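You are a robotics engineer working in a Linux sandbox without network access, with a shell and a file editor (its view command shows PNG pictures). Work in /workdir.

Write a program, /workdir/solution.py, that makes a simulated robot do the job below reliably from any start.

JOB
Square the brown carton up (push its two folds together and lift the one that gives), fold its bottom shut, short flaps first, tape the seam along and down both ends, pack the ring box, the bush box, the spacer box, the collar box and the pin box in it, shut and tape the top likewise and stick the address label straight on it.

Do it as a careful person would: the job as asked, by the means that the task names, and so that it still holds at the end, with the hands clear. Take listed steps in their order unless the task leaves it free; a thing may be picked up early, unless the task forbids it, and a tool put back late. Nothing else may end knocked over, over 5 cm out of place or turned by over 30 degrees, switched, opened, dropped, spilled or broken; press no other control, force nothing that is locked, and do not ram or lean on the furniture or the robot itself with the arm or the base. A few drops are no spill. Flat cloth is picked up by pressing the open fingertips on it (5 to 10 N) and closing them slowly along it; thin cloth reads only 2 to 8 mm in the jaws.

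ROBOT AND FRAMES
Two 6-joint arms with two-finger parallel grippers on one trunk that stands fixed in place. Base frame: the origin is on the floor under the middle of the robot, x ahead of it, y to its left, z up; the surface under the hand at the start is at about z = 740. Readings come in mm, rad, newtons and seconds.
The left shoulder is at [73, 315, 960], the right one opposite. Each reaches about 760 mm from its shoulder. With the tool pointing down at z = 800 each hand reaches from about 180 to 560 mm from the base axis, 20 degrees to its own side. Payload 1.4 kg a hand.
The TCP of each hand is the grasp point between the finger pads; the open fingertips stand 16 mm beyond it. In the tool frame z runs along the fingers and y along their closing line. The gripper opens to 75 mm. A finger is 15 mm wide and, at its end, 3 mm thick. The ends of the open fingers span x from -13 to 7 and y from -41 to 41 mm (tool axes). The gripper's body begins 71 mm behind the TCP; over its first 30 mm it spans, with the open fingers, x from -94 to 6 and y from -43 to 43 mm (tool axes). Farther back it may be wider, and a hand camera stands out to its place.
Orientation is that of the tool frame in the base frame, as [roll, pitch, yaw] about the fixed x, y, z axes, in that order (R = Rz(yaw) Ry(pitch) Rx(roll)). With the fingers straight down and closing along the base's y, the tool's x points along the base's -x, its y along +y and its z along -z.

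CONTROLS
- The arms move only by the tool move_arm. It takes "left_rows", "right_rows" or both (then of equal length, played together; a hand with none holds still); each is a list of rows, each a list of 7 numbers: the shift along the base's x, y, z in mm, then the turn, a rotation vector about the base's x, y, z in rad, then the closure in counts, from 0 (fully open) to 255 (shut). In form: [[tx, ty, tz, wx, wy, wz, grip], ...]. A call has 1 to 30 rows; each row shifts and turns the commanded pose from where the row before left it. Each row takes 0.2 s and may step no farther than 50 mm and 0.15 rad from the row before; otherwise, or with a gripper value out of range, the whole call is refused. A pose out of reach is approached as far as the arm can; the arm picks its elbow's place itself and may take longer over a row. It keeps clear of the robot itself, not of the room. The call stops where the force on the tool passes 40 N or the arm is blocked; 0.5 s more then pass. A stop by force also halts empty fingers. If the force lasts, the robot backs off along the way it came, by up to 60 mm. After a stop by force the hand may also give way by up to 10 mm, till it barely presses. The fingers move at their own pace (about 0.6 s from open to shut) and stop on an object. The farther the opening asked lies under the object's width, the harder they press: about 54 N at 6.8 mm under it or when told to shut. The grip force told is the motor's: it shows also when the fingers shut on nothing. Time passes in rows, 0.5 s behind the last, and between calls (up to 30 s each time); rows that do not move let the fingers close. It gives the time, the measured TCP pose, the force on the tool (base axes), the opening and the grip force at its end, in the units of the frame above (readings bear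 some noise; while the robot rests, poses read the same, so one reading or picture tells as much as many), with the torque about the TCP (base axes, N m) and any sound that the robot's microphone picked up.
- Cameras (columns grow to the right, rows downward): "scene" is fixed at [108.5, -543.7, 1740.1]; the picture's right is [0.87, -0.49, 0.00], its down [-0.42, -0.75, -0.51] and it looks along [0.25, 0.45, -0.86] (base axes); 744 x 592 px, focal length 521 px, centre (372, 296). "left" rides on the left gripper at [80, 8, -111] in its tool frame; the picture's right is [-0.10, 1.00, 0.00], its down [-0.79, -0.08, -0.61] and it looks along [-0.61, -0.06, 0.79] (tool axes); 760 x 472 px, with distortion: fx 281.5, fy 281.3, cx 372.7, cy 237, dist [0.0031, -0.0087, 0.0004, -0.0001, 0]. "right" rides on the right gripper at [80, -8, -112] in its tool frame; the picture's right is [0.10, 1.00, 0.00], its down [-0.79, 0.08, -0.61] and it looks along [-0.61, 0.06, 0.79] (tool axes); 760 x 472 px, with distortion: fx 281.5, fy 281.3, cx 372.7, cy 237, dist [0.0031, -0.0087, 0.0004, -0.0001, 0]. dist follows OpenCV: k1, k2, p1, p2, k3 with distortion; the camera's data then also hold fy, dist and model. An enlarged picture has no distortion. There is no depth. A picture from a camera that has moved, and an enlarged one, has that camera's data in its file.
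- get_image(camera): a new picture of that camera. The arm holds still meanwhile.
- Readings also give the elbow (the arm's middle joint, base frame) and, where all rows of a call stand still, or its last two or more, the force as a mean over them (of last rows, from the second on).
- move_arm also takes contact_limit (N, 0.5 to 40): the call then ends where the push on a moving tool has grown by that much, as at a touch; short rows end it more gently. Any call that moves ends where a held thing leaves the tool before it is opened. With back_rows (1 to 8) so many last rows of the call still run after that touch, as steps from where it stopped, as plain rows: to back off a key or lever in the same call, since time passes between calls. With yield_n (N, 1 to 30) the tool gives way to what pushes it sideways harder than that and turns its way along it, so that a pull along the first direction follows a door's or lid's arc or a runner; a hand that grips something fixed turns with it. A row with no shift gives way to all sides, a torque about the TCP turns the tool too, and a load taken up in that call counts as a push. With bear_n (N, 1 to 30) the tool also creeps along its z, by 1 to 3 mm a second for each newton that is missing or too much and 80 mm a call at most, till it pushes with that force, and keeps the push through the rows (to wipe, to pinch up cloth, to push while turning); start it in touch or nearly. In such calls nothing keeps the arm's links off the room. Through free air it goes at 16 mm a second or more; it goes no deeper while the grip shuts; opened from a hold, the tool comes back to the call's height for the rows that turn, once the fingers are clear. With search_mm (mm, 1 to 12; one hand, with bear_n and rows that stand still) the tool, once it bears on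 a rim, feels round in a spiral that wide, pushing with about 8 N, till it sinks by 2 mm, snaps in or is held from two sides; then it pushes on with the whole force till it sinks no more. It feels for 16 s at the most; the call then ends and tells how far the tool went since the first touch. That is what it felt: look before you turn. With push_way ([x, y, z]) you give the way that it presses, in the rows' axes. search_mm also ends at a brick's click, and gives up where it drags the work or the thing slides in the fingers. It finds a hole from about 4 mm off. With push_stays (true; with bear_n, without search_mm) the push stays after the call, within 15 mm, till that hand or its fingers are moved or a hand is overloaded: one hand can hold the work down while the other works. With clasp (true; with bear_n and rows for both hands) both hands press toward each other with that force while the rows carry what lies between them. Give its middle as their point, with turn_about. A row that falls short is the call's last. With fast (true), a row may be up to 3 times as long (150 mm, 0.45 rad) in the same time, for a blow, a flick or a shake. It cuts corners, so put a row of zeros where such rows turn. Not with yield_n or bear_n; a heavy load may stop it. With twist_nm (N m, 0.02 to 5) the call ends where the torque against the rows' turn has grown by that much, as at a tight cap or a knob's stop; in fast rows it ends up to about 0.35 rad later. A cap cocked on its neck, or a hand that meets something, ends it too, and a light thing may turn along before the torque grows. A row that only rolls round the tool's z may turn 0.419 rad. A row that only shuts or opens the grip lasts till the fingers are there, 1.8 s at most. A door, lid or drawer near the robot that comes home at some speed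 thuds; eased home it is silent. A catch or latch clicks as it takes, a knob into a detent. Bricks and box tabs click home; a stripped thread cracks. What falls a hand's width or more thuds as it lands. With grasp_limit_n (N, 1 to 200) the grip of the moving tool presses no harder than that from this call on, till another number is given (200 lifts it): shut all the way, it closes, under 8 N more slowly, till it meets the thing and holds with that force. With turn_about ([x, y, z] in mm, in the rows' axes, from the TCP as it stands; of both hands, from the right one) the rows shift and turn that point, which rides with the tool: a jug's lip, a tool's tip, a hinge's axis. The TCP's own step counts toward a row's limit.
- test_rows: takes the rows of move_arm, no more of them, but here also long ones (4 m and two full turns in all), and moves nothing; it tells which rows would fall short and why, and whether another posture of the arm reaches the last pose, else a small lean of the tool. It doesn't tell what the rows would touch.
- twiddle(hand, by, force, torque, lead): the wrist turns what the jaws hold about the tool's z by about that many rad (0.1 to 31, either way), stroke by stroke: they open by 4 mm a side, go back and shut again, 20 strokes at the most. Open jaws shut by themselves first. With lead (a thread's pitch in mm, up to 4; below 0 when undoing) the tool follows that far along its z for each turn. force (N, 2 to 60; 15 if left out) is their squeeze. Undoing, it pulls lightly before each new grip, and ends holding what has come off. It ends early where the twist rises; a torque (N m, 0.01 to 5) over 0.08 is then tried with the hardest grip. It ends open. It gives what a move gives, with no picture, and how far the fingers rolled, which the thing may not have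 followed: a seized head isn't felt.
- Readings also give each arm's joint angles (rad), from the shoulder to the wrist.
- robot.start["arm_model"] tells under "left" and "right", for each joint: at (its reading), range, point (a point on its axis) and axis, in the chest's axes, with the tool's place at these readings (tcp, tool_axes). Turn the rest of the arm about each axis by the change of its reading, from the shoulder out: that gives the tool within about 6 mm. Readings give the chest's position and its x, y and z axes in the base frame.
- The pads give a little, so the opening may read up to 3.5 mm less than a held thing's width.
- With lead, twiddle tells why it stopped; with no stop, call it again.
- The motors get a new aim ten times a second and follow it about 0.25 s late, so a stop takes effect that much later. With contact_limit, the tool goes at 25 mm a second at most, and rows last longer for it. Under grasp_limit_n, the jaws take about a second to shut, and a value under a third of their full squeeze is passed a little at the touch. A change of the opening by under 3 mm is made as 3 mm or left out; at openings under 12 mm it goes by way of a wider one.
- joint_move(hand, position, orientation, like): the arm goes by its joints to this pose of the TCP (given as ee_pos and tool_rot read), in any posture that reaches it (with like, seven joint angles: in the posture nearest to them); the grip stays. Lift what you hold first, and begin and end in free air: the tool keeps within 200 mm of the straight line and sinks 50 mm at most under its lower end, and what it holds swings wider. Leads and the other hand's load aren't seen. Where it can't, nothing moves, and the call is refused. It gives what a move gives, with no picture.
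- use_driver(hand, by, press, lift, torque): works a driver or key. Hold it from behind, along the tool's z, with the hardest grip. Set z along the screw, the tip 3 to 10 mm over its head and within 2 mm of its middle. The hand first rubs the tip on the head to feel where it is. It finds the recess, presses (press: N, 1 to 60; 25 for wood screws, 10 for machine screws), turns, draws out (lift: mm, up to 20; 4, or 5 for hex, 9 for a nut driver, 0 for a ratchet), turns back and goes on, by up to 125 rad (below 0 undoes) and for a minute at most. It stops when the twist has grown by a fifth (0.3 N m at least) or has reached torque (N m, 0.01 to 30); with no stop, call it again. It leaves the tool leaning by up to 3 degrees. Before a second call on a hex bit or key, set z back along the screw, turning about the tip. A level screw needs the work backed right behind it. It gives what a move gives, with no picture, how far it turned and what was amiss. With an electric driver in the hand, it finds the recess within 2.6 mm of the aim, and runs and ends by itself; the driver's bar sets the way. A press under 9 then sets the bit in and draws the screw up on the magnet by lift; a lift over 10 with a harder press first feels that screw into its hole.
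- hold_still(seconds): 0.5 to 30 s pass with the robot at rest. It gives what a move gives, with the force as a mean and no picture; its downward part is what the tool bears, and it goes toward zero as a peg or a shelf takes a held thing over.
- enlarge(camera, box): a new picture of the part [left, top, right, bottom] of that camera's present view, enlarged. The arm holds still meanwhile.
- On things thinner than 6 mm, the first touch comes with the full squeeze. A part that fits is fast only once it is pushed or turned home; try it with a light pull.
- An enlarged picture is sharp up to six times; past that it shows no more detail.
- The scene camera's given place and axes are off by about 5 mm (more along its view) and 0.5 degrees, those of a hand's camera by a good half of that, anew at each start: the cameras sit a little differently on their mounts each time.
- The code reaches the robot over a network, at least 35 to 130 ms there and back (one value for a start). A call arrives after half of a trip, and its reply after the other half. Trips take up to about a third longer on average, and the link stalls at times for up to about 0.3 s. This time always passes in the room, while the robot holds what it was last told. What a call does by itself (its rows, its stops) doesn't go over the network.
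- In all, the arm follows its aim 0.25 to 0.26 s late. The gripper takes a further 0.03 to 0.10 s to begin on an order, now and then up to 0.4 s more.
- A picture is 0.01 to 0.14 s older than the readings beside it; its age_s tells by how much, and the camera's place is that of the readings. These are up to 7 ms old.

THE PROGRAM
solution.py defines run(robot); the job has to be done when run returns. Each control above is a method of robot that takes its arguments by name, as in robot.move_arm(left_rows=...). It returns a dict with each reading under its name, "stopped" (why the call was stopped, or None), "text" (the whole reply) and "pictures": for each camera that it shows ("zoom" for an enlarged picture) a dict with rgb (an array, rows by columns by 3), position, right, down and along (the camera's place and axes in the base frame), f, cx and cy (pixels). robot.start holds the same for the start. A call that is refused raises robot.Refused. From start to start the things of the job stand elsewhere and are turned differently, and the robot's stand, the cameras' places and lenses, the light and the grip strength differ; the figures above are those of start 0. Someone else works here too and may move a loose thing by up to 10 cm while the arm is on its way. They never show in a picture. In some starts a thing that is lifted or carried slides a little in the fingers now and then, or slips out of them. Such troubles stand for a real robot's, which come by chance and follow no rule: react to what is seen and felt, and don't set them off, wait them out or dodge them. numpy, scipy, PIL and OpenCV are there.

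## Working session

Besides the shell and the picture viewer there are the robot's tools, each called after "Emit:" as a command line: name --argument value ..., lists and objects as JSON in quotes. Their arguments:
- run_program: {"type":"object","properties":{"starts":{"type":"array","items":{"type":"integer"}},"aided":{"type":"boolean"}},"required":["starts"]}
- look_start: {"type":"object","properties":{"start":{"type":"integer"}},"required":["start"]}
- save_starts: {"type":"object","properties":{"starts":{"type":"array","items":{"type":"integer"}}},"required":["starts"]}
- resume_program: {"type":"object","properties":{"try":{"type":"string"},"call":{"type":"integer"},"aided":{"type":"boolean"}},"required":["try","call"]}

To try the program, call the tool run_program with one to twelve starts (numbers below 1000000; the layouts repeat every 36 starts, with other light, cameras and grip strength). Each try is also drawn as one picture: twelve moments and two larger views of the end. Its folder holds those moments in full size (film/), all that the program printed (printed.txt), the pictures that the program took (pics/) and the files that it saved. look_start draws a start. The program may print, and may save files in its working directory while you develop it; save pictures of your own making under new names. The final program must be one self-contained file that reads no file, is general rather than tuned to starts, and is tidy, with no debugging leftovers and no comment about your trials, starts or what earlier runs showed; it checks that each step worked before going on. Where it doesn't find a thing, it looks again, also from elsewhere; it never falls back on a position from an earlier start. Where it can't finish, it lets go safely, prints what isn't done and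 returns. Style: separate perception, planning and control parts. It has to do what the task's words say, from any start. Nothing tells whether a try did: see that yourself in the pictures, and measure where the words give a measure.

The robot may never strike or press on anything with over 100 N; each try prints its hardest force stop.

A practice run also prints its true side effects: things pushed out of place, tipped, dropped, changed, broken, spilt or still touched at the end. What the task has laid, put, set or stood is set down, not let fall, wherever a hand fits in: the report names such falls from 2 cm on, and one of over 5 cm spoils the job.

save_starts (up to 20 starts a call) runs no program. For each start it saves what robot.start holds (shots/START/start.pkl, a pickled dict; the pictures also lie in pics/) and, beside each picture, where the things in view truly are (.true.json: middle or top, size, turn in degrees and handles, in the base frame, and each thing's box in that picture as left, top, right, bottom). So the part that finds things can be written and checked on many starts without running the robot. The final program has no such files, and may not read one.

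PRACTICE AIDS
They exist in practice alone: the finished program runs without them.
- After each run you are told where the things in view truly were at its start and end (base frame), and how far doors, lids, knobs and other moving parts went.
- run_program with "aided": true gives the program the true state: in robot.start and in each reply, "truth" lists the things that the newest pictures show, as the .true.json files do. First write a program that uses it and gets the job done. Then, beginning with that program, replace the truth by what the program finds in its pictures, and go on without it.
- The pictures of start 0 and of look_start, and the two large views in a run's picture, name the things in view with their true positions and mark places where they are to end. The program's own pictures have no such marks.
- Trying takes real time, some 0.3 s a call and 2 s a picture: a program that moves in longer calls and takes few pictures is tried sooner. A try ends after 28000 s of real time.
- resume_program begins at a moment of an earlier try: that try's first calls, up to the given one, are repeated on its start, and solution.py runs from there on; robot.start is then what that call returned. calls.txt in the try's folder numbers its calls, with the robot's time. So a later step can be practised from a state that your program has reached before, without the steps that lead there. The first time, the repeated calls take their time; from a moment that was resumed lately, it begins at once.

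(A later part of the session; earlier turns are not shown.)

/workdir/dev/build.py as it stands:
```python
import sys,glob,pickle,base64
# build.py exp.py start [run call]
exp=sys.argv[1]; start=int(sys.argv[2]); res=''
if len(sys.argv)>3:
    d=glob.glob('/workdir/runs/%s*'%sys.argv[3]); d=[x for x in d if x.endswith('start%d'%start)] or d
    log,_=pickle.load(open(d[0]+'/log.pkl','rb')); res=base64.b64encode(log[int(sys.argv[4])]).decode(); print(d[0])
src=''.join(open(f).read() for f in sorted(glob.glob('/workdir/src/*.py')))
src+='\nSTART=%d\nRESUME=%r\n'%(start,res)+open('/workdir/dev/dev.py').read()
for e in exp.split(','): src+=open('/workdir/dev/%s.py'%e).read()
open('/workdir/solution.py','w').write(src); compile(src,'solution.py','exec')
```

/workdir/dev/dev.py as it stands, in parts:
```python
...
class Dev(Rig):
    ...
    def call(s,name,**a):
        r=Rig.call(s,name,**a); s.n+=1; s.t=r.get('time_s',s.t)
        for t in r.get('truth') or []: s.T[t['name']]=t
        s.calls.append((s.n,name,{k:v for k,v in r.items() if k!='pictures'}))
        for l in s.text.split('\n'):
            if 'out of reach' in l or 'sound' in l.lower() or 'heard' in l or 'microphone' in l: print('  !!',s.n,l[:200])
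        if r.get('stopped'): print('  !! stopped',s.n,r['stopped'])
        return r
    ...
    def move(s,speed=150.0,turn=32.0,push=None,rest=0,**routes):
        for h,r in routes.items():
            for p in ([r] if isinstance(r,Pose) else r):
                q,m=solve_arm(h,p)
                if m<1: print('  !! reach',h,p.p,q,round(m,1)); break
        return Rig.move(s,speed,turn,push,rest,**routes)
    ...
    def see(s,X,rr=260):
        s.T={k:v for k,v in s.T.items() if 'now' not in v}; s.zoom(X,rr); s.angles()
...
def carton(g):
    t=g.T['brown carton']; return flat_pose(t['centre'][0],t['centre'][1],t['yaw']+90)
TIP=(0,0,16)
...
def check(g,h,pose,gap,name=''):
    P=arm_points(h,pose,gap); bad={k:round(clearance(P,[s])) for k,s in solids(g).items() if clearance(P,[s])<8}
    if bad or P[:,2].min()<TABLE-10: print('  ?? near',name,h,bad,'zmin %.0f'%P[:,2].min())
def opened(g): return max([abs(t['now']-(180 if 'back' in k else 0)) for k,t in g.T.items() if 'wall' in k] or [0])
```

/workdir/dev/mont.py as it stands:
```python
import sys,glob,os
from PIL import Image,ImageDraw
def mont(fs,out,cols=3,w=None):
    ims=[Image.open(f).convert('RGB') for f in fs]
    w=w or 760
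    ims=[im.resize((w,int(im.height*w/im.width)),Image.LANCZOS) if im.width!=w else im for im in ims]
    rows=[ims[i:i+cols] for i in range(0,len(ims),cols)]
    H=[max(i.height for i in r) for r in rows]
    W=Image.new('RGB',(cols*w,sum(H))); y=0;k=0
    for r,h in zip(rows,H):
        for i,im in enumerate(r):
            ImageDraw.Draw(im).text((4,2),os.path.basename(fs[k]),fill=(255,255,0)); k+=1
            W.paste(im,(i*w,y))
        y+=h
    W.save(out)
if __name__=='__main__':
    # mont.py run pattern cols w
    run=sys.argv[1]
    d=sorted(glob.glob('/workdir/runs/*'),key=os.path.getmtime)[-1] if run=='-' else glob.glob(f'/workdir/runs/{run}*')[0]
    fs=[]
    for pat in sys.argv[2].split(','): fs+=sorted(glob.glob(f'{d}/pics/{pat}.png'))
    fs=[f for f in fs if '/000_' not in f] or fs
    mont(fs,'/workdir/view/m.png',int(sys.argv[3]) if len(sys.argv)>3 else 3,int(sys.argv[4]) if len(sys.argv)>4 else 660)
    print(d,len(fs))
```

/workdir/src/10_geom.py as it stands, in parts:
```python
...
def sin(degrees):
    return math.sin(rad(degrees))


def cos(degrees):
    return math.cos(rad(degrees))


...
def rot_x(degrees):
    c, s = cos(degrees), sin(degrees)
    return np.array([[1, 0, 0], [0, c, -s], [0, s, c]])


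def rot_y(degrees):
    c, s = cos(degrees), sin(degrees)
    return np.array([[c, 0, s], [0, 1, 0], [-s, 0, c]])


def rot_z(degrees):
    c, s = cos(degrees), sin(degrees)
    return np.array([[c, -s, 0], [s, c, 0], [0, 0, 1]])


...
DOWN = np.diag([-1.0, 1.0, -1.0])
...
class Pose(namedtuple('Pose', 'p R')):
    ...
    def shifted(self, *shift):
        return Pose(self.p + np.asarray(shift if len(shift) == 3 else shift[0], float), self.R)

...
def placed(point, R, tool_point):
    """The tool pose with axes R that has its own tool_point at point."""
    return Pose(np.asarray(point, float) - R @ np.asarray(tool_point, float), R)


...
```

Emit:
resume_program --try "014_start6" --call 31 --aided true

```text
start 6: the program ran to its end; ended at 54 s after 14 calls; force stops 0; side effects: order carton right is still touched; order carton back is still touched; order carton left is still touched; picture: runs/016_start6/film.png
truly, at the start (base frame, mm): brown carton middle [502.0, 14.0, 742.0], turned -88.0 degrees; ring box middle [533.0, 234.0, 760.0], turned -174.0 degrees; brown carton inside top [457.0, 13.0, 828.0], turned -88.0 degrees; bush box middle [364.0, 417.0, 757.0], turned -82.0 degrees; spacer box middle [357.0, 302.0, 755.0], turned 174.0 degrees; collar box middle [513.0, 358.0, 756.0], turned 44.0 degrees; pin box middle [321.0, -524.0, 754.0], turned 103.0 degrees; address label middle [632.0, 310.0, 815.0], turned -103.0 degrees; red tape gun middle [484.0, -373.0, 769.0], turned -3.0 degrees; brown carton right bottom flap middle [417.0, -193.0, 745.0], turned to -0.0 degrees (shut 90.0, open 0.0); brown carton back bottom flap middle [412.0, -158.0, 752.0], turned to 0.0 degrees (shut 90.0, open 0.0); delivery note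 pad middle [530.0, 470.0, 746.0], turned -93.0 degrees; twine spool middle [610.0, -570.0, 785.0], turned -90.0 degrees; brown carton back wall middle [506.0, -156.0, 752.0], turned to 178.0 degrees (shut 90.0, open 0.0); brown carton right top flap middle [597.0, -188.0, 745.0], turned to -0.0 degrees (shut 90.0, open 0.0)
truly, at the end (base frame, mm): brown carton middle [416.0, 50.0, 743.0], turned -88.0 degrees; ring box middle [533.0, 234.0, 760.0], turned -174.0 degrees; bush box middle [364.0, 417.0, 757.0], turned -82.0 degrees; spacer box middle [357.0, 302.0, 755.0], turned 174.0 degrees; collar box middle [513.0, 358.0, 756.0], turned 44.0 degrees; pin box middle [321.0, -524.0, 754.0], turned 103.0 degrees; address label middle [632.0, 310.0, 815.0], turned -103.0 degrees; brown carton left wall middle [413.0, 145.0, 828.0], turned to 72.2 degrees (shut 90.0, open 0.0); brown carton right wall middle [420.0, -99.0, 824.0], turned to 72.2 degrees (shut 90.0, open 0.0); brown carton left top flap middle [502.0, 147.0, 827.0], turned to 1.4 degrees (shut 90.0, open 0.0); brown carton back wall middle [417.0, -4.0, 908.0], turned to 107.8 degrees (shut 90.0, open 0.0); brown carton left bottom flap middle [323.0, 142.0, 828.0], turned to 0.0 degrees (shut 90.0, open 0.0); brown carton right bottom flap middle [331.0, -101.0, 824.0], turned to -0.0 degrees (shut 90.0, open 0.0); brown carton right top flap middle [510.0, -96.0, 824.0], turned to -0.0 degrees (shut 90.0, open 0.0); brown carton front top flap middle [509.0, 53.0, 743.0], turned to 0.1 degrees (shut 90.0, open 0.0); brown carton back bottom flap middle [324.0, -7.0, 908.0], turned to 0.0 degrees (shut 90.0, open 0.0)
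truly, parts that move: brown carton right bottom flap turns from 90 (shut) to 0 (open) degrees: -0 at the start, -0 to -0 on the way, -0 at the end; brown carton back bottom flap turns from 90 (shut) to 0 (open) degrees: 0 at the start, 0 to 0 on the way, 0 at the end; brown carton back wall turns from 90 (shut) to 0 (open) degrees: 178 at the start, 89.8 to 178 on the way, 107.8 at the end; brown carton right top flap turns from 90 (shut) to 0 (open) degrees: -0 at the start, -0 to -0 on the way, -0 at the end; brown carton left wall turns from 90 (shut) to 0 (open) degrees: 2 at the start, 2 to 90.2 on the way, 72.2 at the end; brown carton left top flap turns from 90 (shut) to 0 (open) degrees: 0 at the start, 0 to 3.7 on the way, 1.4 at the end; brown carton left bottom flap turns from 90 (shut) to 0 (open) degrees: 0 at the start, 0 to 0 on the way, 0 at the end; brown carton front top flap turns from 90 (shut) to 0 (open) degrees: 0 at the start, 0 to 0.1 on the way, 0.1 at the end
32 L [425.1 183.6 754.1] e [ 1.4  5.1 -0.8] dq [ 0.2  0.8 -1.8  2.1  2.4  0.1] g0
32 R [ 421.3 -203.5  865. ] e [-1.7 -5.7 -9.4] dq [-0.3  1.2  0.3 -0.3  1.1 -0.2] g0
   #33 bb=0 lb=0 rb=-0 bt=0 ft=0 lt=0 rt=-0 bw=149 lw=31 [417.0, 62.0, 749.0] [240.0, 101.0, 4.0] -88.0 3
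[-0.4 -5.5 -3.9]
34 L [424.2 183.5 753.3] e [ 1.2  3.6 -0.9] dq [ 0.5  0.7 -1.7  1.9  2.6 -0.3] g0
34 R [ 421.3 -152.3  901.9] e [-1.7 -2.3 -6.1] dq [-0.1  0.6  0.5 -0.2  0.3  0.1] g0
   #35 bb=0 lb=0 rb=-0 ft=0 lt=0 rt=-0 bw=120 lw=60 rw=60 [415.0, 59.0, 742.0] [240.0, 101.0, 4.0] -88.0 0
[-4.3 -5.3  0. ]
36 L [425.6 179.5 753.6] e [ 2.6 -2.2  0.5] dq [ 0.7  0.4 -1.3  0.9  1.1  0.6] g0
36 R [418.7 -78.  923.8] e [-4.3  0.9  0.1] dq [-0.  -0.6  1.  -0.3 -0.9 -1. ] g0
   #37 bb=0 lb=0 rb=-0 ft=0 lt=4 rt=-0 bw=90 lw=90 rw=90 [417.0, 52.0, 743.0] [240.0, 101.0, 4.0] -88.0 1
[-9.2 -7.2 -1.6]
== mark 37 square t 43.9
38 R [421.1 -83.8 924.2] e [-1.9  5.   0.6] dq [ 0.1 -0.   0.3 -0.5 -1.7 -0.4] g0
   #39 bb=0 lb=0 rb=-0 ft=0 lt=2 rt=-0 bw=91 lw=89 rw=89 [417.0, 52.0, 743.0] [240.0, 101.0, 4.0] -88.0 1
40 R [ 423.7 -104.7  921.9] e [ 0.7  4.1 -1.7] dq [-0.1  0.3  0.3 -1.  -1.6 -0.2] g0
   #41 bb=0 lb=0 rb=-0 ft=0 lt=2 rt=-0 bw=98 lw=82 rw=82 [417.0, 52.0, 743.0] [240.0, 101.0, 4.0] -88.0 1
42 R [ 420.3 -134.8  915. ] e [-2.7  4.  -8.7] dq [ 0.1  0.8  1.1 -1.1 -1.4  0. ] g0
   #43 bb=0 lb=0 rb=-0 ft=0 lt=2 rt=-0 bw=108 lw=72 rw=72 [416.0, 50.0, 743.0] [240.0, 101.0, 4.0] -88.0 1
   #45 bb=0 lb=0 rb=-0 ft=0 lt=1 rt=-0 bw=108 lw=72 rw=72 [416.0, 50.0, 743.0] [240.0, 101.0, 4.0] -88.0 1
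```

```bash
cd /workdir; python3 dev/mont.py - '*zoom' 4 480
```

```text
/workdir/runs/016_start6 8
```

View /workdir/view/m.png

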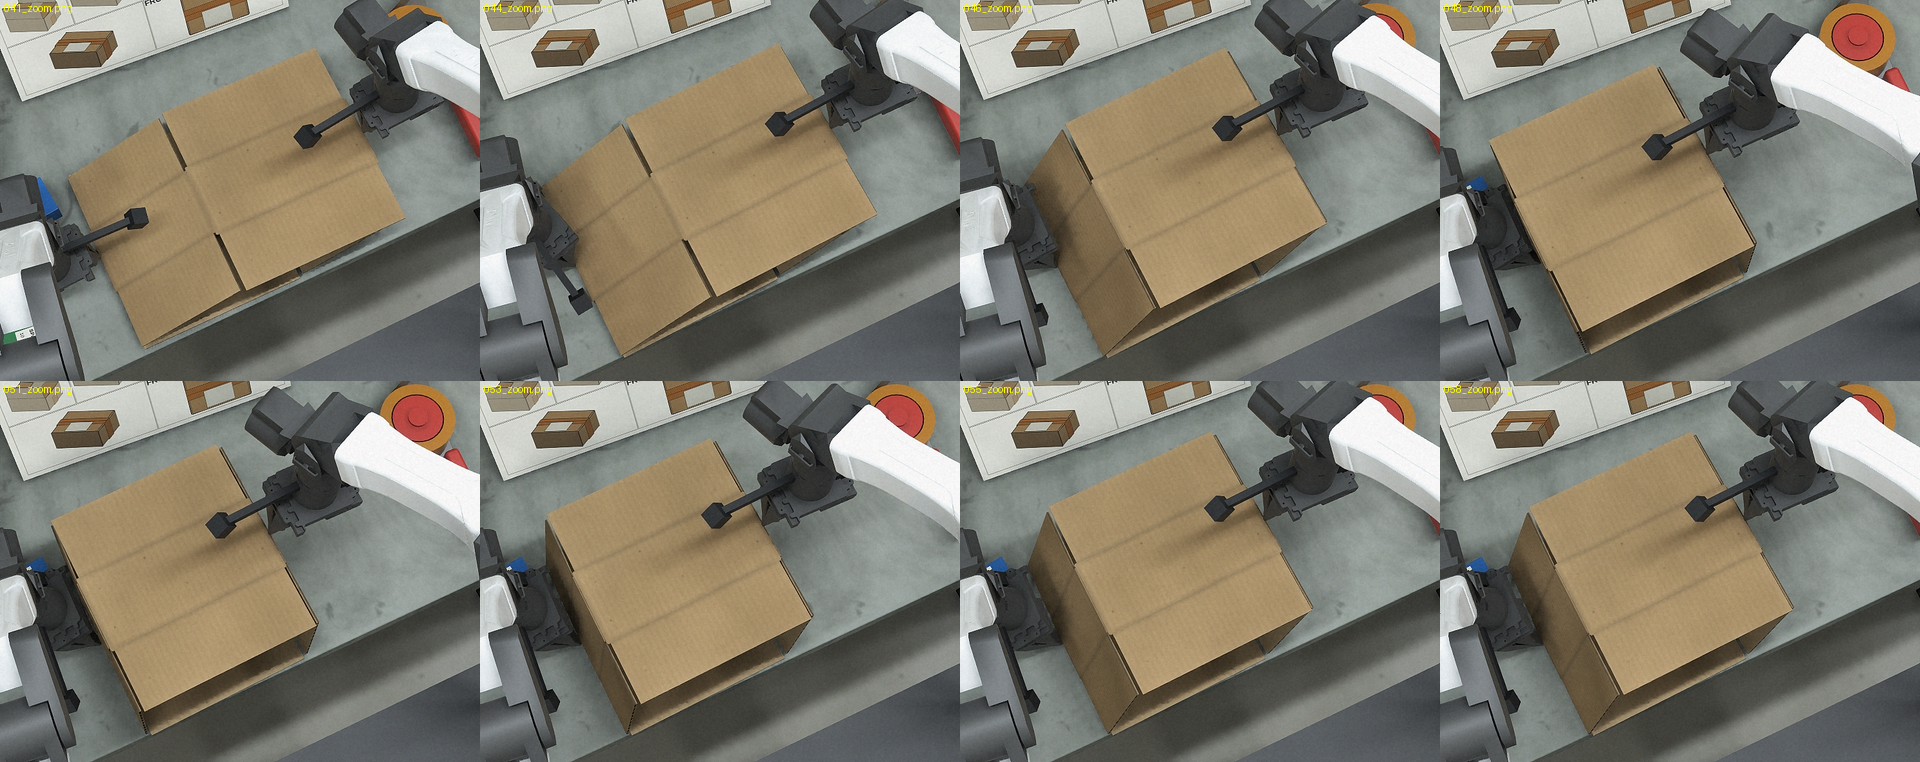

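```bash
cd /workdir; cat > dev/e17.py <<'E'
@guarded
def run(g):
    K=carton(g)
    def L(y,z,lean): return K@placed((-30,y,z),rot_x(-lean)@rot_y(10)@DOWN,(0,-3,16))
    def R(y,z,lean): return K@placed((0,y,z),rot_x(lean)@rot_z(-90)@DOWN,(6,0,16))
    def at(th,back=0): return R(-122-170*cos(th)-back,170*sin(th)-8,5)
    def release(a,b):
        g.move(50,right=[at(t) for t in np.linspace(a,b,6)]); g.see(K.at(0,-80,60))
    release(70,60); release(60,50); 
    g.move(left=L(124,0,42)); check(g,'left',L(124,0,42),0)
    for top in (105,118):
        g.move(50,right=[at(t) for t in np.linspace(50,top,12)]); g.see(K.at(0,-80,60)); print(g['right'].force)
        release(top,85); release(85,70); release(70,55)
    g.call('hold_still',seconds=10); g.see(K.at(0,-80,60))
E
python3 dev/build.py e17 6 016 45
```

```text
/workdir/runs/016_start6
```

Emit:
resume_program --try "016_start6" --call 45 --aided true

```text
start 6: the program ran to its end; ended at 91 s after 23 calls; force stops 0; side effects: order carton right is still touched; order carton left is still touched; picture: runs/017_start6/film.png
truly, at the start (base frame, mm): brown carton middle [502.0, 14.0, 742.0], turned -88.0 degrees; ring box middle [533.0, 234.0, 760.0], turned -174.0 degrees; brown carton inside top [457.0, 13.0, 828.0], turned -88.0 degrees; bush box middle [364.0, 417.0, 757.0], turned -82.0 degrees; spacer box middle [357.0, 302.0, 755.0], turned 174.0 degrees; collar box middle [513.0, 358.0, 756.0], turned 44.0 degrees; pin box middle [321.0, -524.0, 754.0], turned 103.0 degrees; address label middle [632.0, 310.0, 815.0], turned -103.0 degrees; red tape gun middle [484.0, -373.0, 769.0], turned -3.0 degrees; brown carton right bottom flap middle [417.0, -193.0, 745.0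], turned to -0.0 degrees (shut 90.0, open 0.0); brown carton back bottom flap middle [412.0, -158.0, 752.0], turned to 0.0 degrees (shut 90.0, open 0.0); delivery note pad middle [530.0, 470.0, 746.0], turned -93.0 degrees; twine spool middle [610.0, -570.0, 785.0], turned -90.0 degrees; brown carton back wall middle [506.0, -156.0, 752.0], turned to 178.0 degrees (shut 90.0, open 0.0); brown carton right top flap middle [597.0, -188.0, 745.0], turned to -0.0 degrees (shut 90.0, open 0.0)
truly, at the end (base frame, mm): brown carton middle [398.0, 53.0, 742.0], turned -86.0 degrees; ring box middle [533.0, 234.0, 760.0], turned -174.0 degrees; bush box middle [364.0, 417.0, 757.0], turned -82.0 degrees; spacer box middle [357.0, 302.0, 755.0], turned 174.0 degrees; collar box middle [513.0, 358.0, 756.0], turned 44.0 degrees; pin box middle [321.0, -524.0, 754.0], turned 103.0 degrees; address label middle [632.0, 310.0, 815.0], turned -103.0 degrees; brown carton left wall middle [393.0, 124.0, 814.0], turned to 54.2 degrees (shut 90.0, open 0.0); brown carton right wall middle [408.0, -118.0, 811.0], turned to 54.2 degrees (shut 90.0, open 0.0); brown carton left top flap middle [483.0, 129.0, 814.0], turned to 1.3 degrees (shut 90.0, open 0.0); brown carton left bottom flap middle [303.0, 119.0, 814.0], turned to 0.0 degrees (shut 90.0, open 0.0); brown carton right top flap middle [498.0, -113.0, 811.0], turned to -0.0 degrees (shut 90.0, open 0.0); brown carton back wall middle [404.0, -47.0, 883.0], turned to 125.8 degrees (shut 90.0, open 0.0); brown carton right bottom flap middle [318.0, -124.0, 811.0], turned to -0.1 degrees (shut 90.0, open 0.0); brown carton back top flap middle [497.0, -41.0, 884.0], turned to -1.0 degrees (shut 90.0, open 0.0); brown carton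 front top flap middle [491.0, 58.0, 742.0], turned to 0.2 degrees (shut 90.0, open 0.0)
truly, parts that move: brown carton right bottom flap turns from 90 (shut) to 0 (open) degrees: -0 at the start, -0.1 to -0 on the way, -0.1 at the end; brown carton back bottom flap turns from 90 (shut) to 0 (open) degrees: 0 at the start, 0 to 0 on the way, 0 at the end; brown carton back wall turns from 90 (shut) to 0 (open) degrees: 178 at the start, 51.2 to 178 on the way, 125.8 at the end; brown carton right top flap turns from 90 (shut) to 0 (open) degrees: -0 at the start, -0 to -0 on the way, -0 at the end; brown carton left wall turns from 90 (shut) to 0 (open) degrees: 27 at the start, 27 to 128.8 on the way, 54.2 at the end; brown carton left top flap turns from 90 (shut) to 0 (open) degrees: 0 at the start, 0 to 10.8 on the way, 1.3 at the end; brown carton left bottom flap turns from 90 (shut) to 0 (open) degrees: 0 at the start, 0 to 0 on the way, 0 at the end; brown carton front top flap turns from 90 (shut) to 0 (open) degrees: 0.1 at the start, 0.1 to 0.2 on the way, 0.2 at the end
46 R [ 420.6 -167.5  897.9] e [-2.8 -3.2  3.3] dq [-0.4 -0.8  0.3  0.7  0.  -0.1] g0
   #47 lb=0 rb=-0 ft=0 lt=1 rt=-0 bw=121 lw=59 rw=59 [416.0, 50.0, 743.0] [240.0, 101.0, 4.0] -88.0 0
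48 R [ 421.8 -192.8  878.7] e [-2.5 -4.3  1.1] dq [-0.5 -0.6  0.6  0.2  0.2 -0.3] g0
   #49 lb=0 rb=-0 ft=0 lt=1 rt=-0 bw=132 lw=48 rw=48 [416.0, 51.0, 742.0] [240.0, 101.0, 4.0] -88.0 0
50 L [388.1 185.3 750.3] e [ 4.  -0.4  0.6] dq [ 0.8 -0.1 -1.3  0.9  2.   0.1] g0
  !! reach right [419.  -35.3 911.6] [ 29.8  32.8  78.8  66.   85.6 117.8] 0.1
51 R [409.4 -38.  920.4] e [-9.6 -2.7  8.8] dq [-0.2 -1.1 -0.1  2.1 -0.9 -4. ] g0
   #52 bb=0 lb=0 rb=-0 lt=11 rt=-0 bw=78 lw=102 rw=102 [400.0, 55.0, 742.0] [240.0, 101.0, 4.0] -82.0 0
[-9.  -7.   1.7]
  !! reach right [419.  -35.3 911.6] [ 29.8  32.8  78.8  66.   85.6 117.8] 0.1
53 R [417.1 -84.1 923.4] e [-3.9 10.   6.6] dq [ 0.2 -0.5  0.  -0.1 -3.2 -0.4] g0
   #54 bb=0 lb=0 rb=-0 lt=2 rt=-0 bw=92 lw=88 rw=88 [400.0, 54.0, 742.0] [240.0, 101.0, 4.0] -82.0 0
55 R [ 422.4 -133.5  911.9] e [-0.1  3.9  4.8] dq [-0.4 -0.4  0.  -0.1 -2.2 -0.3] g0
   #56 bb=0 lb=0 rb=-0 lt=2 rt=-0 bw=110 lw=70 rw=70 [400.0, 54.0, 742.0] [240.0, 101.0, 4.0] -82.0 0
57 R [ 427.9 -175.6  888.7] e [3.9 1.1 2. ] dq [-0.4 -0.4  0.4 -1.3 -1.1  0.1] g0
   #58 bb=0 lb=0 rb=-0 lt=1 rt=-0 bw=127 lw=53 rw=53 [400.0, 55.0, 742.0] [240.0, 101.0, 4.0] -82.0 0
  !! reach right [418.9 -33.5 911.1] [ 30.   33.   78.6  66.   85.6 118.1] -0.1
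59 R [408.7  -4.4 895.9] e [-9.  -4.9 -1.6] dq [-0.4  0.1  0.2  1.  -0.3 -8.2] g0
   #60 lb=0 rb=-0 bt=-3 lt=7 rt=-0 bw=51 lw=129 rw=129 [401.0, 22.0, 749.0] [240.0, 101.0, 4.0] -85.0 3
[-8.8 -8.  -0.5]
  !! reach right [417.7   0.5 897.5] [ 33.9  37.5  74.5  65.3  85.8 122. ] -4.1
61 R [416.2 -80.7 920.4] e [-4.8 13.4  3.6] dq [ 0.5 -0.1  0.3 -0.7 -3.7 -0.6] g0
   #62 lb=0 rb=-0 bt=-1 lt=1 rt=-0 bw=78 lw=102 rw=102 [394.0, 17.0, 742.0] [240.0, 101.0, 4.0] -87.0 0
63 R [ 418.2 -123.   922.5] e [-4.4 14.4 15.3] dq [ 0.2 -1.  -0.8  1.  -4.9 -0.9] g0
   #64 lb=0 rb=-0 bt=-1 lt=1 rt=-0 bw=92 lw=88 rw=88 [394.0, 17.0, 742.0] [240.0, 101.0, 4.0] -87.0 0
65 R [ 419.3 -168.   911.9] e [-4.6  8.7 25.2] dq [-0.6 -2.3 -1.3  3.  -4.8 -1.1] g0
   #66 lb=0 rb=-0 bt=-1 lt=1 rt=-0 bw=108 lw=72 rw=72 [394.0, 17.0, 742.0] [240.0, 101.0, 4.0] -87.0 0
   #68 lb=0 rb=-0 bt=-1 lt=1 rt=-0 bw=126 lw=54 rw=54 [398.0, 53.0, 742.0] [240.0, 101.0, 4.0] -86.0 0
```

```bash
cd /workdir; python3 dev/mont.py - '*zoom' 4 480
```

```text
/workdir/runs/017_start6 12
```

View /workdir/view/m.png

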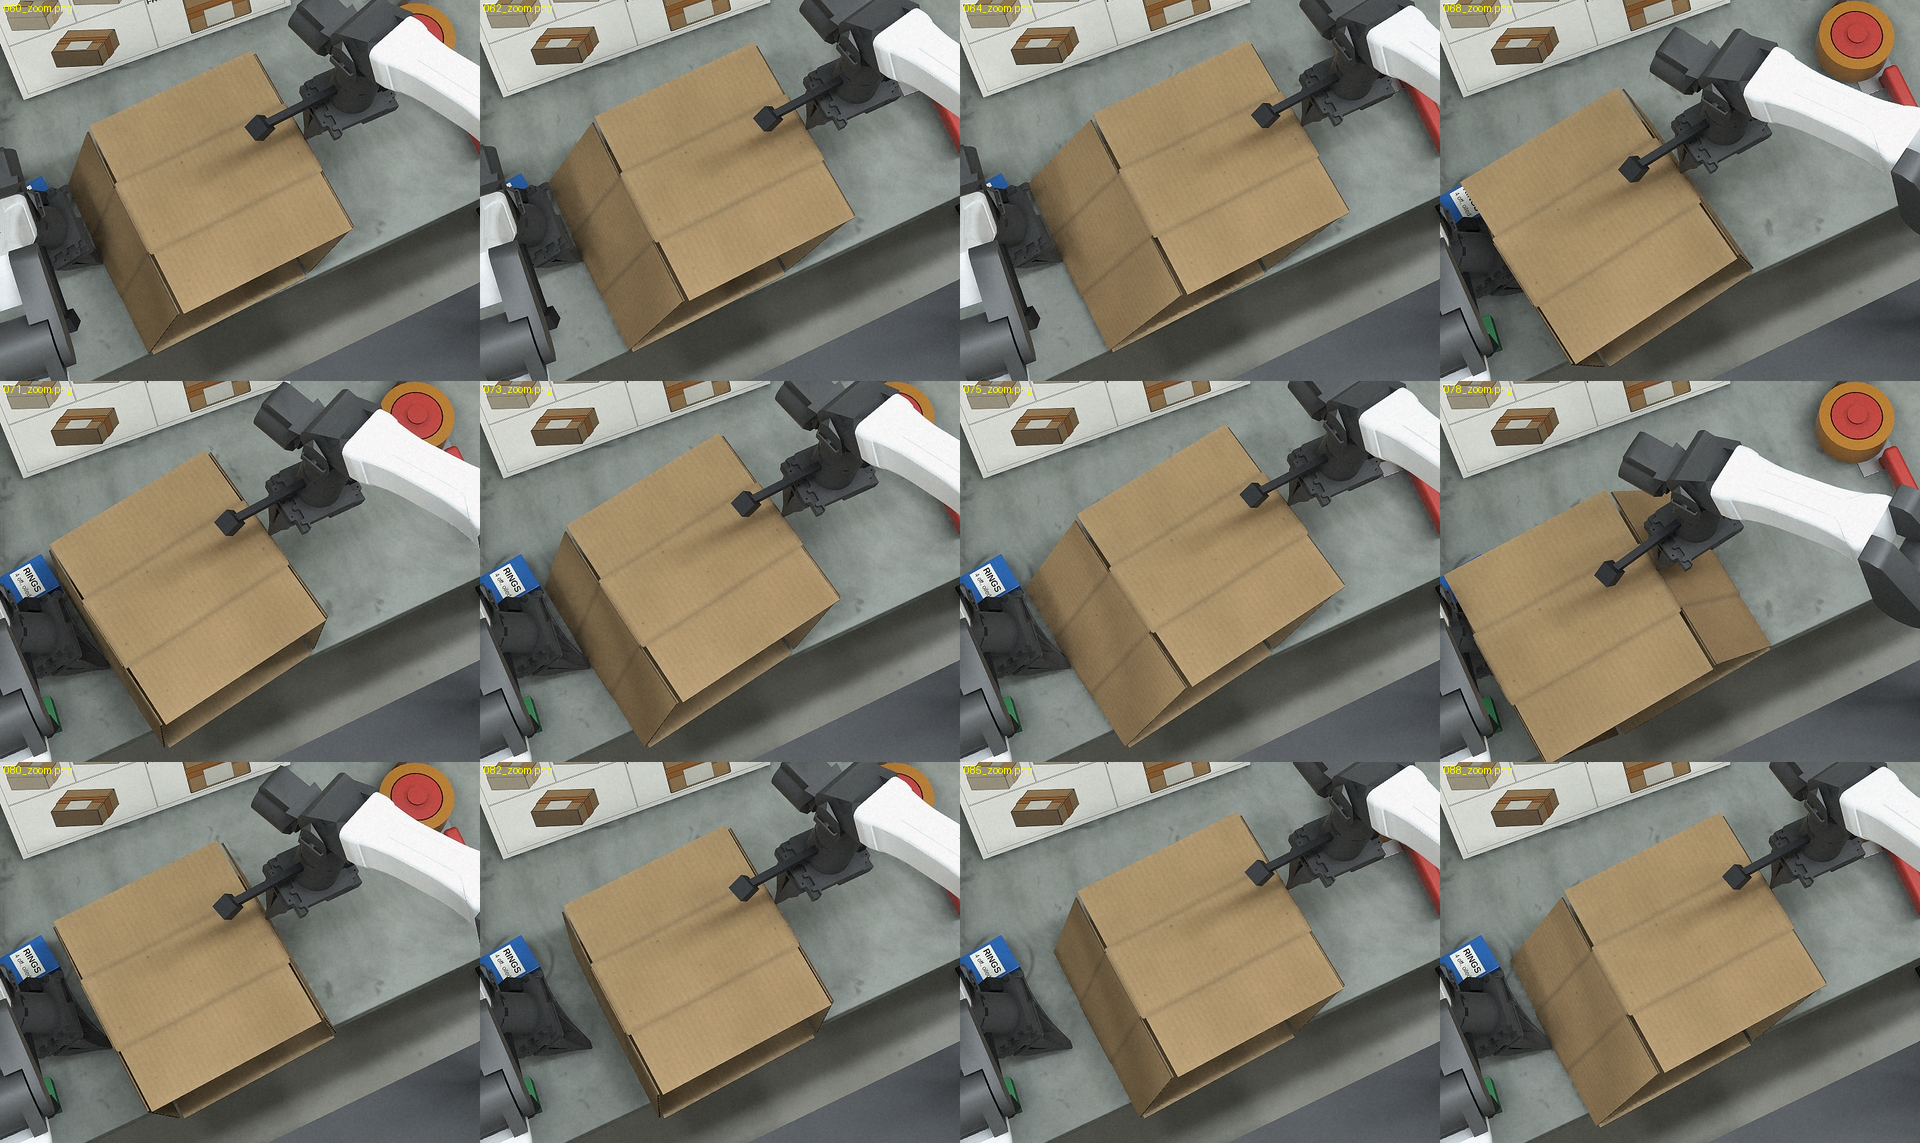

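```bash
cd /workdir; cat > dev/e18.py <<'E'
@guarded
def run(g):
    K=carton(g)
    a=g['right'].aim
    g.move(100,right=[a.shifted(0,0,30),a.shifted(0,-40,45)]); g.see(K.at(0,-80,60))
    g.call('hold_still',seconds=3); g.see(K.at(0,-80,60))
    a=g['left'].aim
    g.move(100,left=[a.shifted(0,15,10),a.shifted(0,25,100)]); g.see(K.at(0,-80,60))
    g.call('hold_still',seconds=10); g.see(K.at(0,-80,60))
E
python3 dev/build.py e18 6 016 37
```

```text
/workdir/runs/016_start6
```

Emit:
resume_program --try "016_start6" --call 37 --aided true

```text
start 6: the program ran to its end; ended at 62 s after 8 calls; force stops 0; side effects: none; picture: runs/018_start6/film.png
truly, at the start (base frame, mm): brown carton middle [502.0, 14.0, 742.0], turned -88.0 degrees; ring box middle [533.0, 234.0, 760.0], turned -174.0 degrees; brown carton inside top [457.0, 13.0, 828.0], turned -88.0 degrees; bush box middle [364.0, 417.0, 757.0], turned -82.0 degrees; spacer box middle [357.0, 302.0, 755.0], turned 174.0 degrees; collar box middle [513.0, 358.0, 756.0], turned 44.0 degrees; pin box middle [321.0, -524.0, 754.0], turned 103.0 degrees; address label middle [632.0, 310.0, 815.0], turned -103.0 degrees; red tape gun middle [484.0, -373.0, 769.0], turned -3.0 degrees; brown carton right bottom flap middle [417.0, -193.0, 745.0], turned to -0.0 degrees (shut 90.0, open 0.0); brown carton back bottom flap middle [412.0, -158.0, 752.0], turned to 0.0 degrees (shut 90.0, open 0.0); delivery note pad middle [530.0, 470.0, 746.0], turned -93.0 degrees; twine spool middle [610.0, -570.0, 785.0], turned -90.0 degrees; brown carton back wall middle [506.0, -156.0, 752.0], turned to 178.0 degrees (shut 90.0, open 0.0); brown carton right top flap middle [597.0, -188.0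, 745.0], turned to -0.0 degrees (shut 90.0, open 0.0)
truly, at the end (base frame, mm): brown carton middle [413.0, 47.0, 742.0], turned -90.0 degrees; ring box middle [533.0, 234.0, 760.0], turned -174.0 degrees; brown carton inside top [369.0, 48.0, 828.0], turned -90.0 degrees; bush box middle [364.0, 417.0, 757.0], turned -82.0 degrees; spacer box middle [357.0, 302.0, 755.0], turned 174.0 degrees; collar box middle [513.0, 358.0, 756.0], turned 44.0 degrees; pin box middle [321.0, -524.0, 754.0], turned 103.0 degrees; address label middle [632.0, 310.0, 815.0], turned -103.0 degrees; brown carton left wall middle [414.0, 90.0, 779.0], turned to 23.0 degrees (shut 90.0, open 0.0); brown carton back wall middle [412.0, -109.0, 812.0], turned to 157.0 degrees (shut 90.0, open 0.0); brown carton left top flap middle [504.0, 89.0, 778.0], turned to 1.1 degrees (shut 90.0, open 0.0); brown carton left bottom flap middle [324.0, 91.0, 779.0], turned to 0.0 degrees (shut 90.0, open 0.0); brown carton back top flap middle [506.0, -110.0, 812.0], turned to 0.0 degrees (shut 90.0, open 0.0); brown carton back bottom flap middle [318.0, -108.0, 812.0], turned to 0.0 degrees (shut 90.0, open 0.0); brown carton front top flap middle [507.0, 47.0, 742.0], turned to 0.1 degrees (shut 90.0, open 0.0); brown carton right bottom flap middle [322.0, -151.0, 775.0], turned to -0.0 degrees (shut 90.0, open 0.0)
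truly, parts that move: brown carton right bottom flap turns from 90 (shut) to 0 (open) degrees: -0 at the start, -0 to -0 on the way, -0 at the end; brown carton back bottom flap turns from 90 (shut) to 0 (open) degrees: 0 at the start, 0 to 0 on the way, 0 at the end; brown carton back wall turns from 90 (shut) to 0 (open) degrees: 178 at the start, 89.8 to 178 on the way, 157 at the end; brown carton right top flap turns from 90 (shut) to 0 (open) degrees: -0 at the start, -0 to -0 on the way, -0 at the end; brown carton left wall turns from 90 (shut) to 0 (open) degrees: 27 at the start, 23 to 90.2 on the way, 23 at the end; brown carton left top flap turns from 90 (shut) to 0 (open) degrees: 0 at the start, 0 to 3.7 on the way, 1.1 at the end; brown carton left bottom flap turns from 90 (shut) to 0 (open) degrees: 0 at the start, 0 to 0 on the way, 0 at the end; brown carton front top flap turns from 90 (shut) to 0 (open) degrees: 0.1 at the start, 0.1 to 0.1 on the way, 0.1 at the end
38 R [ 420.1 -112.8  959.3] e [-2.9  6.  -9.4] dq [ 0.4  0.5  1.7 -1.6 -1.4  0.3] g0
   #39 bb=0 fb=0 lb=0 bt=0 ft=0 lt=1 bw=157 lw=23 [413.0, 47.0, 742.0] [240.0, 101.0, 4.0] -90.0 0
   #41 bb=0 fb=0 lb=0 bt=0 ft=0 lt=1 bw=157 lw=23 [413.0, 47.0, 742.0] [240.0, 101.0, 4.0] -90.0 0
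42 L [421.3 196.3 852.1] e [ -1.7 -10.4  -1. ] dq [ 1.1  1.5 -1.6  1.4 -1.5 -0. ] g0
   #43 bb=0 fb=0 lb=0 bt=0 ft=0 lt=1 bw=157 lw=23 [413.0, 47.0, 742.0] [240.0, 101.0, 4.0] -90.0 0
   #45 bb=0 lb=0 rb=-0 bt=0 ft=0 lt=1 bw=157 lw=23 [413.0, 47.0, 742.0] [240.0, 101.0, 4.0] -90.0 0
```

```bash
cd /workdir; python3 dev/mont.py - '*zoom' 5 400
```

```text
/workdir/runs/018_start6 5
```

View /workdir/view/m.png

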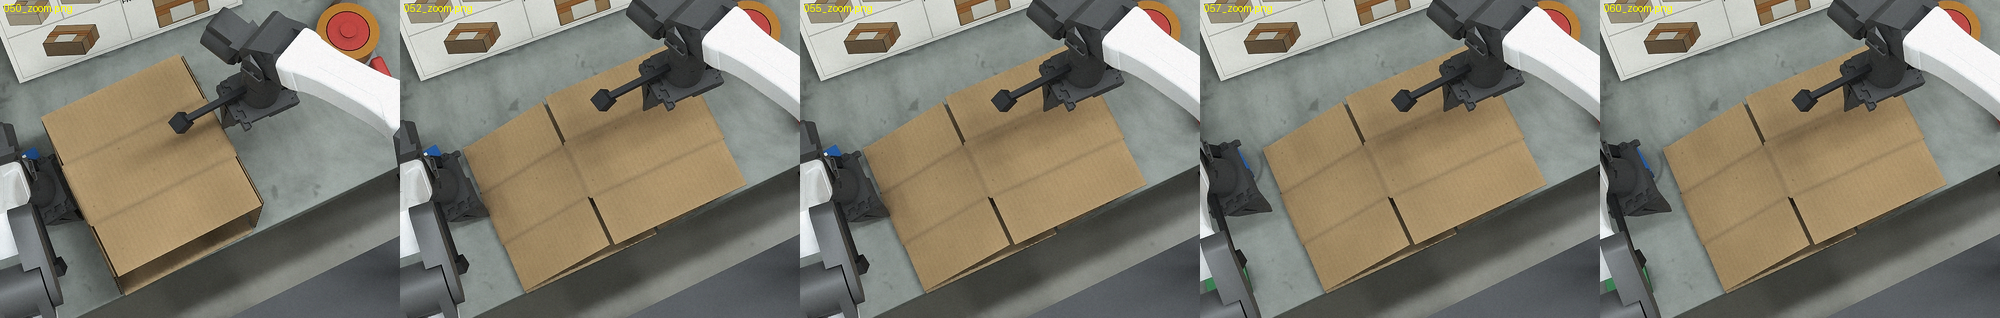

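```bash
cd /workdir; cat > dev/e19.py <<'E'
@guarded
def run(g):
    K=carton(g)
    g.call('hold_still',seconds=12); g.see(K.at(0,-80,60))
    a=g['right'].aim
    g.move(100,right=[a.shifted(0,0,30),a.shifted(0,-40,45)]); g.see(K.at(0,-80,60))
    a=g['left'].aim
    g.move(100,left=[a.shifted(0,15,10),a.shifted(0,25,150)]); g.see(K.at(0,-80,60))
    K=carton(g); th=opened(g); H=170*sin(th)+5; y=120-170*cos(th)-110
    # left presses the back wall's far half? no: just bend the back bottom flap outward with the right fingers
    R=rot_y(-50)@rot_z(-90)@DOWN
    def P(a,r=70,n=-4): return K@placed((-51-r*cos(a)+n*sin(a),y,H+r*sin(a)+n*cos(a)),rot_y(-55+max(0,a)*0.4)@rot_z(-75)@DOWN,TIP)
    g.move(right=[P(-15,105).shifted(0,0,150),P(-15,105)]); check(g,'right',P(-15,105),0)
    g.move(60,right=P(-15,65)); g.see(K.at(0,-80,60))
    for top in (30,60,90,120):
        g.move(70,right=[P(a,65) for a in np.linspace(-15,top,8)]); g.see(K.at(0,-80,60))
        g.move(70,right=[P(a,65) for a in np.linspace(top,-15,8)]); g.see(K.at(0,-80,60))
E
python3 dev/build.py e19 6 016 37
```

```text
/workdir/runs/016_start6
```

Emit:
resume_program --try "016_start6" --call 37 --aided true

```text
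start 6: the program ran to its end; ended at 83 s after 25 calls; force stops 0; side effects: none; picture: runs/019_start6/film.png
truly, at the start (base frame, mm): brown carton middle [502.0, 14.0, 742.0], turned -88.0 degrees; ring box middle [533.0, 234.0, 760.0], turned -174.0 degrees; brown carton inside top [457.0, 13.0, 828.0], turned -88.0 degrees; bush box middle [364.0, 417.0, 757.0], turned -82.0 degrees; spacer box middle [357.0, 302.0, 755.0], turned 174.0 degrees; collar box middle [513.0, 358.0, 756.0], turned 44.0 degrees; pin box middle [321.0, -524.0, 754.0], turned 103.0 degrees; address label middle [632.0, 310.0, 815.0], turned -103.0 degrees; red tape gun middle [484.0, -373.0, 769.0], turned -3.0 degrees; brown carton right bottom flap middle [417.0, -193.0, 745.0], turned to -0.0 degrees (shut 90.0, open 0.0); brown carton back bottom flap middle [412.0, -158.0, 752.0], turned to 0.0 degrees (shut 90.0, open 0.0); delivery note pad middle [530.0, 470.0, 746.0], turned -93.0 degrees; twine spool middle [610.0, -570.0, 785.0], turned -90.0 degrees; brown carton back wall middle [506.0, -156.0, 752.0], turned to 178.0 degrees (shut 90.0, open 0.0); brown carton right top flap middle [597.0, -188.0, 745.0], turned to -0.0 degrees (shut 90.0, open 0.0)
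truly, at the end (base frame, mm): brown carton middle [413.0, 48.0, 742.0], turned -90.0 degrees; ring box middle [533.0, 234.0, 760.0], turned -174.0 degrees; brown carton inside top [369.0, 48.0, 828.0], turned -90.0 degrees; bush box middle [364.0, 417.0, 757.0], turned -82.0 degrees; spacer box middle [357.0, 302.0, 755.0], turned 174.0 degrees; collar box middle [513.0, 358.0, 756.0], turned 44.0 degrees; pin box middle [321.0, -524.0, 754.0], turned 103.0 degrees; address label middle [632.0, 310.0, 815.0], turned -103.0 degrees; brown carton back bottom flap middle [319.0, -107.0, 815.0], turned to 0.5 degrees (shut 90.0, open 0.0); brown carton right bottom flap middle [322.0, -150.0, 777.0], turned to -0.0 degrees (shut 90.0, open 0.0); brown carton back wall middle [413.0, -107.0, 816.0], turned to 155.7 degrees (shut 90.0, open 0.0); brown carton right wall middle [412.0, -151.0, 777.0], turned to 24.3 degrees (shut 90.0, open 0.0); brown carton left wall middle [413.0, 91.0, 780.0], turned to 24.3 degrees (shut 90.0, open 0.0); brown carton front bottom flap middle [319.0, 48.0, 742.0], turned to 0.3 degrees (shut 90.0, open 0.0); brown carton left top flap middle [503.0, 90.0, 780.0], turned to 1.1 degrees (shut 90.0, open 0.0); brown carton left bottom flap middle [323.0, 91.0, 780.0], turned to 0.0 degrees (shut 90.0, open 0.0)
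truly, parts that move: brown carton right bottom flap turns from 90 (shut) to 0 (open) degrees: -0 at the start, -0 to -0 on the way, -0 at the end; brown carton back bottom flap turns from 90 (shut) to 0 (open) degrees: 0 at the start, 0 to 0.5 on the way, 0.5 at the end; brown carton back wall turns from 90 (shut) to 0 (open) degrees: 178 at the start, 89 to 178 on the way, 155.7 at the end; brown carton right top flap turns from 90 (shut) to 0 (open) degrees: -0 at the start, -0 to -0 on the way, -0 at the end; brown carton left wall turns from 90 (shut) to 0 (open) degrees: 90.2 at the start, 24.3 to 91 on the way, 24.3 at the end; brown carton right wall turns from 90 (shut) to 0 (open) degrees: 90.2 at the start, 24.3 to 91 on the way, 24.3 at the end; brown carton left top flap turns from 90 (shut) to 0 (open) degrees: 3.7 at the start, 1.1 to 4.1 on the way, 1.1 at the end; brown carton left bottom flap turns from 90 (shut) to 0 (open) degrees: 0 at the start, 0 to 0 on the way, 0 at the end
bb=0 fb=0 lb=0 rb=-0 lt=1 bw=155 lw=25 rw=25 [413.0, 47.0, 742.0] [240.0, 101.0, 4.0] -90.0 0
  !! reach right [287.1 -84.4 827.8] [ 60.6   6.7 162.4 -24.  135.5 120.5] -2.6
  !! 51 right hand out of reach, approached as far as the arm can: row 1 (row 1: the arm would meet the robot's body; short by 9.0 mm and 0.017 rad)
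51 R [282.8 -91.4 834.8] e [0. 0. 0.] dq [-0.  0. -0. -0. -0. -0.] g0
   #52 bb=0 fb=0 lb=0 rb=-0 lt=1 bw=155 lw=25 rw=25 [413.0, 47.0, 742.0] [240.0, 101.0, 4.0] -90.0 0
  !! reach right [298.5 -84.4 889.1] [ 50.8 -10.3 145.   17.7 119.6 118.3] -0.4
  !! 53 right hand out of reach, approached as far as the arm can: row 12 (row 12: the arm would meet the robot's body; short by 5.0 mm and 0.017 rad)
53 R [275.5 -93.2 832.1] e [0. 0. 0.] dq [ 0.  0. -0. -0. -0. -0.] g0
   #54 bb=0 fb=0 lb=0 rb=-0 lt=1 bw=156 lw=24 rw=24 [413.0, 47.0, 742.0] [240.0, 101.0, 4.0] -90.0 0
  !! reach right [287.1 -84.4 827.8] [ 60.6   6.7 162.4 -24.  135.5 120.5] -2.6
  !! 55 right hand out of reach, approached as far as the arm can: row 1 (row 1: the arm would meet the robot's body; short by 8.0 mm and 0.017 rad)
55 R [278.8 -91.7 834.8] e [0. 0. 0.] dq [ 0. -0. -0.  0. -0.  0.] g0
   #56 bb=0 fb=0 lb=0 rb=-0 lt=1 bw=156 lw=24 rw=24 [413.0, 47.0, 742.0] [240.0, 101.0, 4.0] -90.0 0
  !! reach right [303.6 -84.4 895.2] [ 48.6  -9.7 141.7  21.6 116.8 117.2] 0.8
  !! 57 right hand out of reach, approached as far as the arm can: row 18 (row 18: the arm would meet the robot's body; short by 11.0 mm and 0.017 rad)
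57 R [278.7 -90.  834.3] e [0. 0. 0.] dq [-0. -0. -0.  0. -0. -0.] g0
   #58 bb=0 fb=0 lb=0 rb=-0 lt=1 bw=156 lw=24 rw=24 [413.0, 47.0, 742.0] [240.0, 101.0, 4.0] -90.0 0
  !! reach right [287.1 -84.4 827.8] [ 60.6   6.7 162.4 -24.  135.5 120.5] -2.6
  !! 59 right hand out of reach, approached as far as the arm can: row 1 (row 1: the arm would meet the robot's body; short by 12.0 mm and 0.017 rad)
59 R [280.6 -89.3 836.6] e [0. 0. 0.] dq [ 0. -0. -0.  0. -0.  0.] g0
   #60 bb=0 fb=0 lb=0 rb=-0 lt=1 bw=156 lw=24 rw=24 [413.0, 47.0, 742.0] [240.0, 101.0, 4.0] -90.0 0
  !! reach right [301.8 -84.4 893.2] [ 49.3 -10.  142.8  20.3 117.7 117.6] 0.4
  !! 61 right hand out of reach, approached as far as the arm can: row 22 (row 22: the arm would meet the robot's body; short by 9.0 mm and 0.017 rad)
61 R [280.5 -90.9 833.4] e [0. 0. 0.] dq [ 0.  0. -0. -0. -0. -0.] g0
   #62 bb=0 fb=0 lb=0 rb=-0 lt=1 bw=156 lw=24 rw=24 [413.0, 48.0, 742.0] [240.0, 101.0, 4.0] -90.0 0
```

```bash
cd /workdir; python3 dev/mont.py - '*zoom' 5 400
```

```text
/workdir/runs/019_start6 13
```

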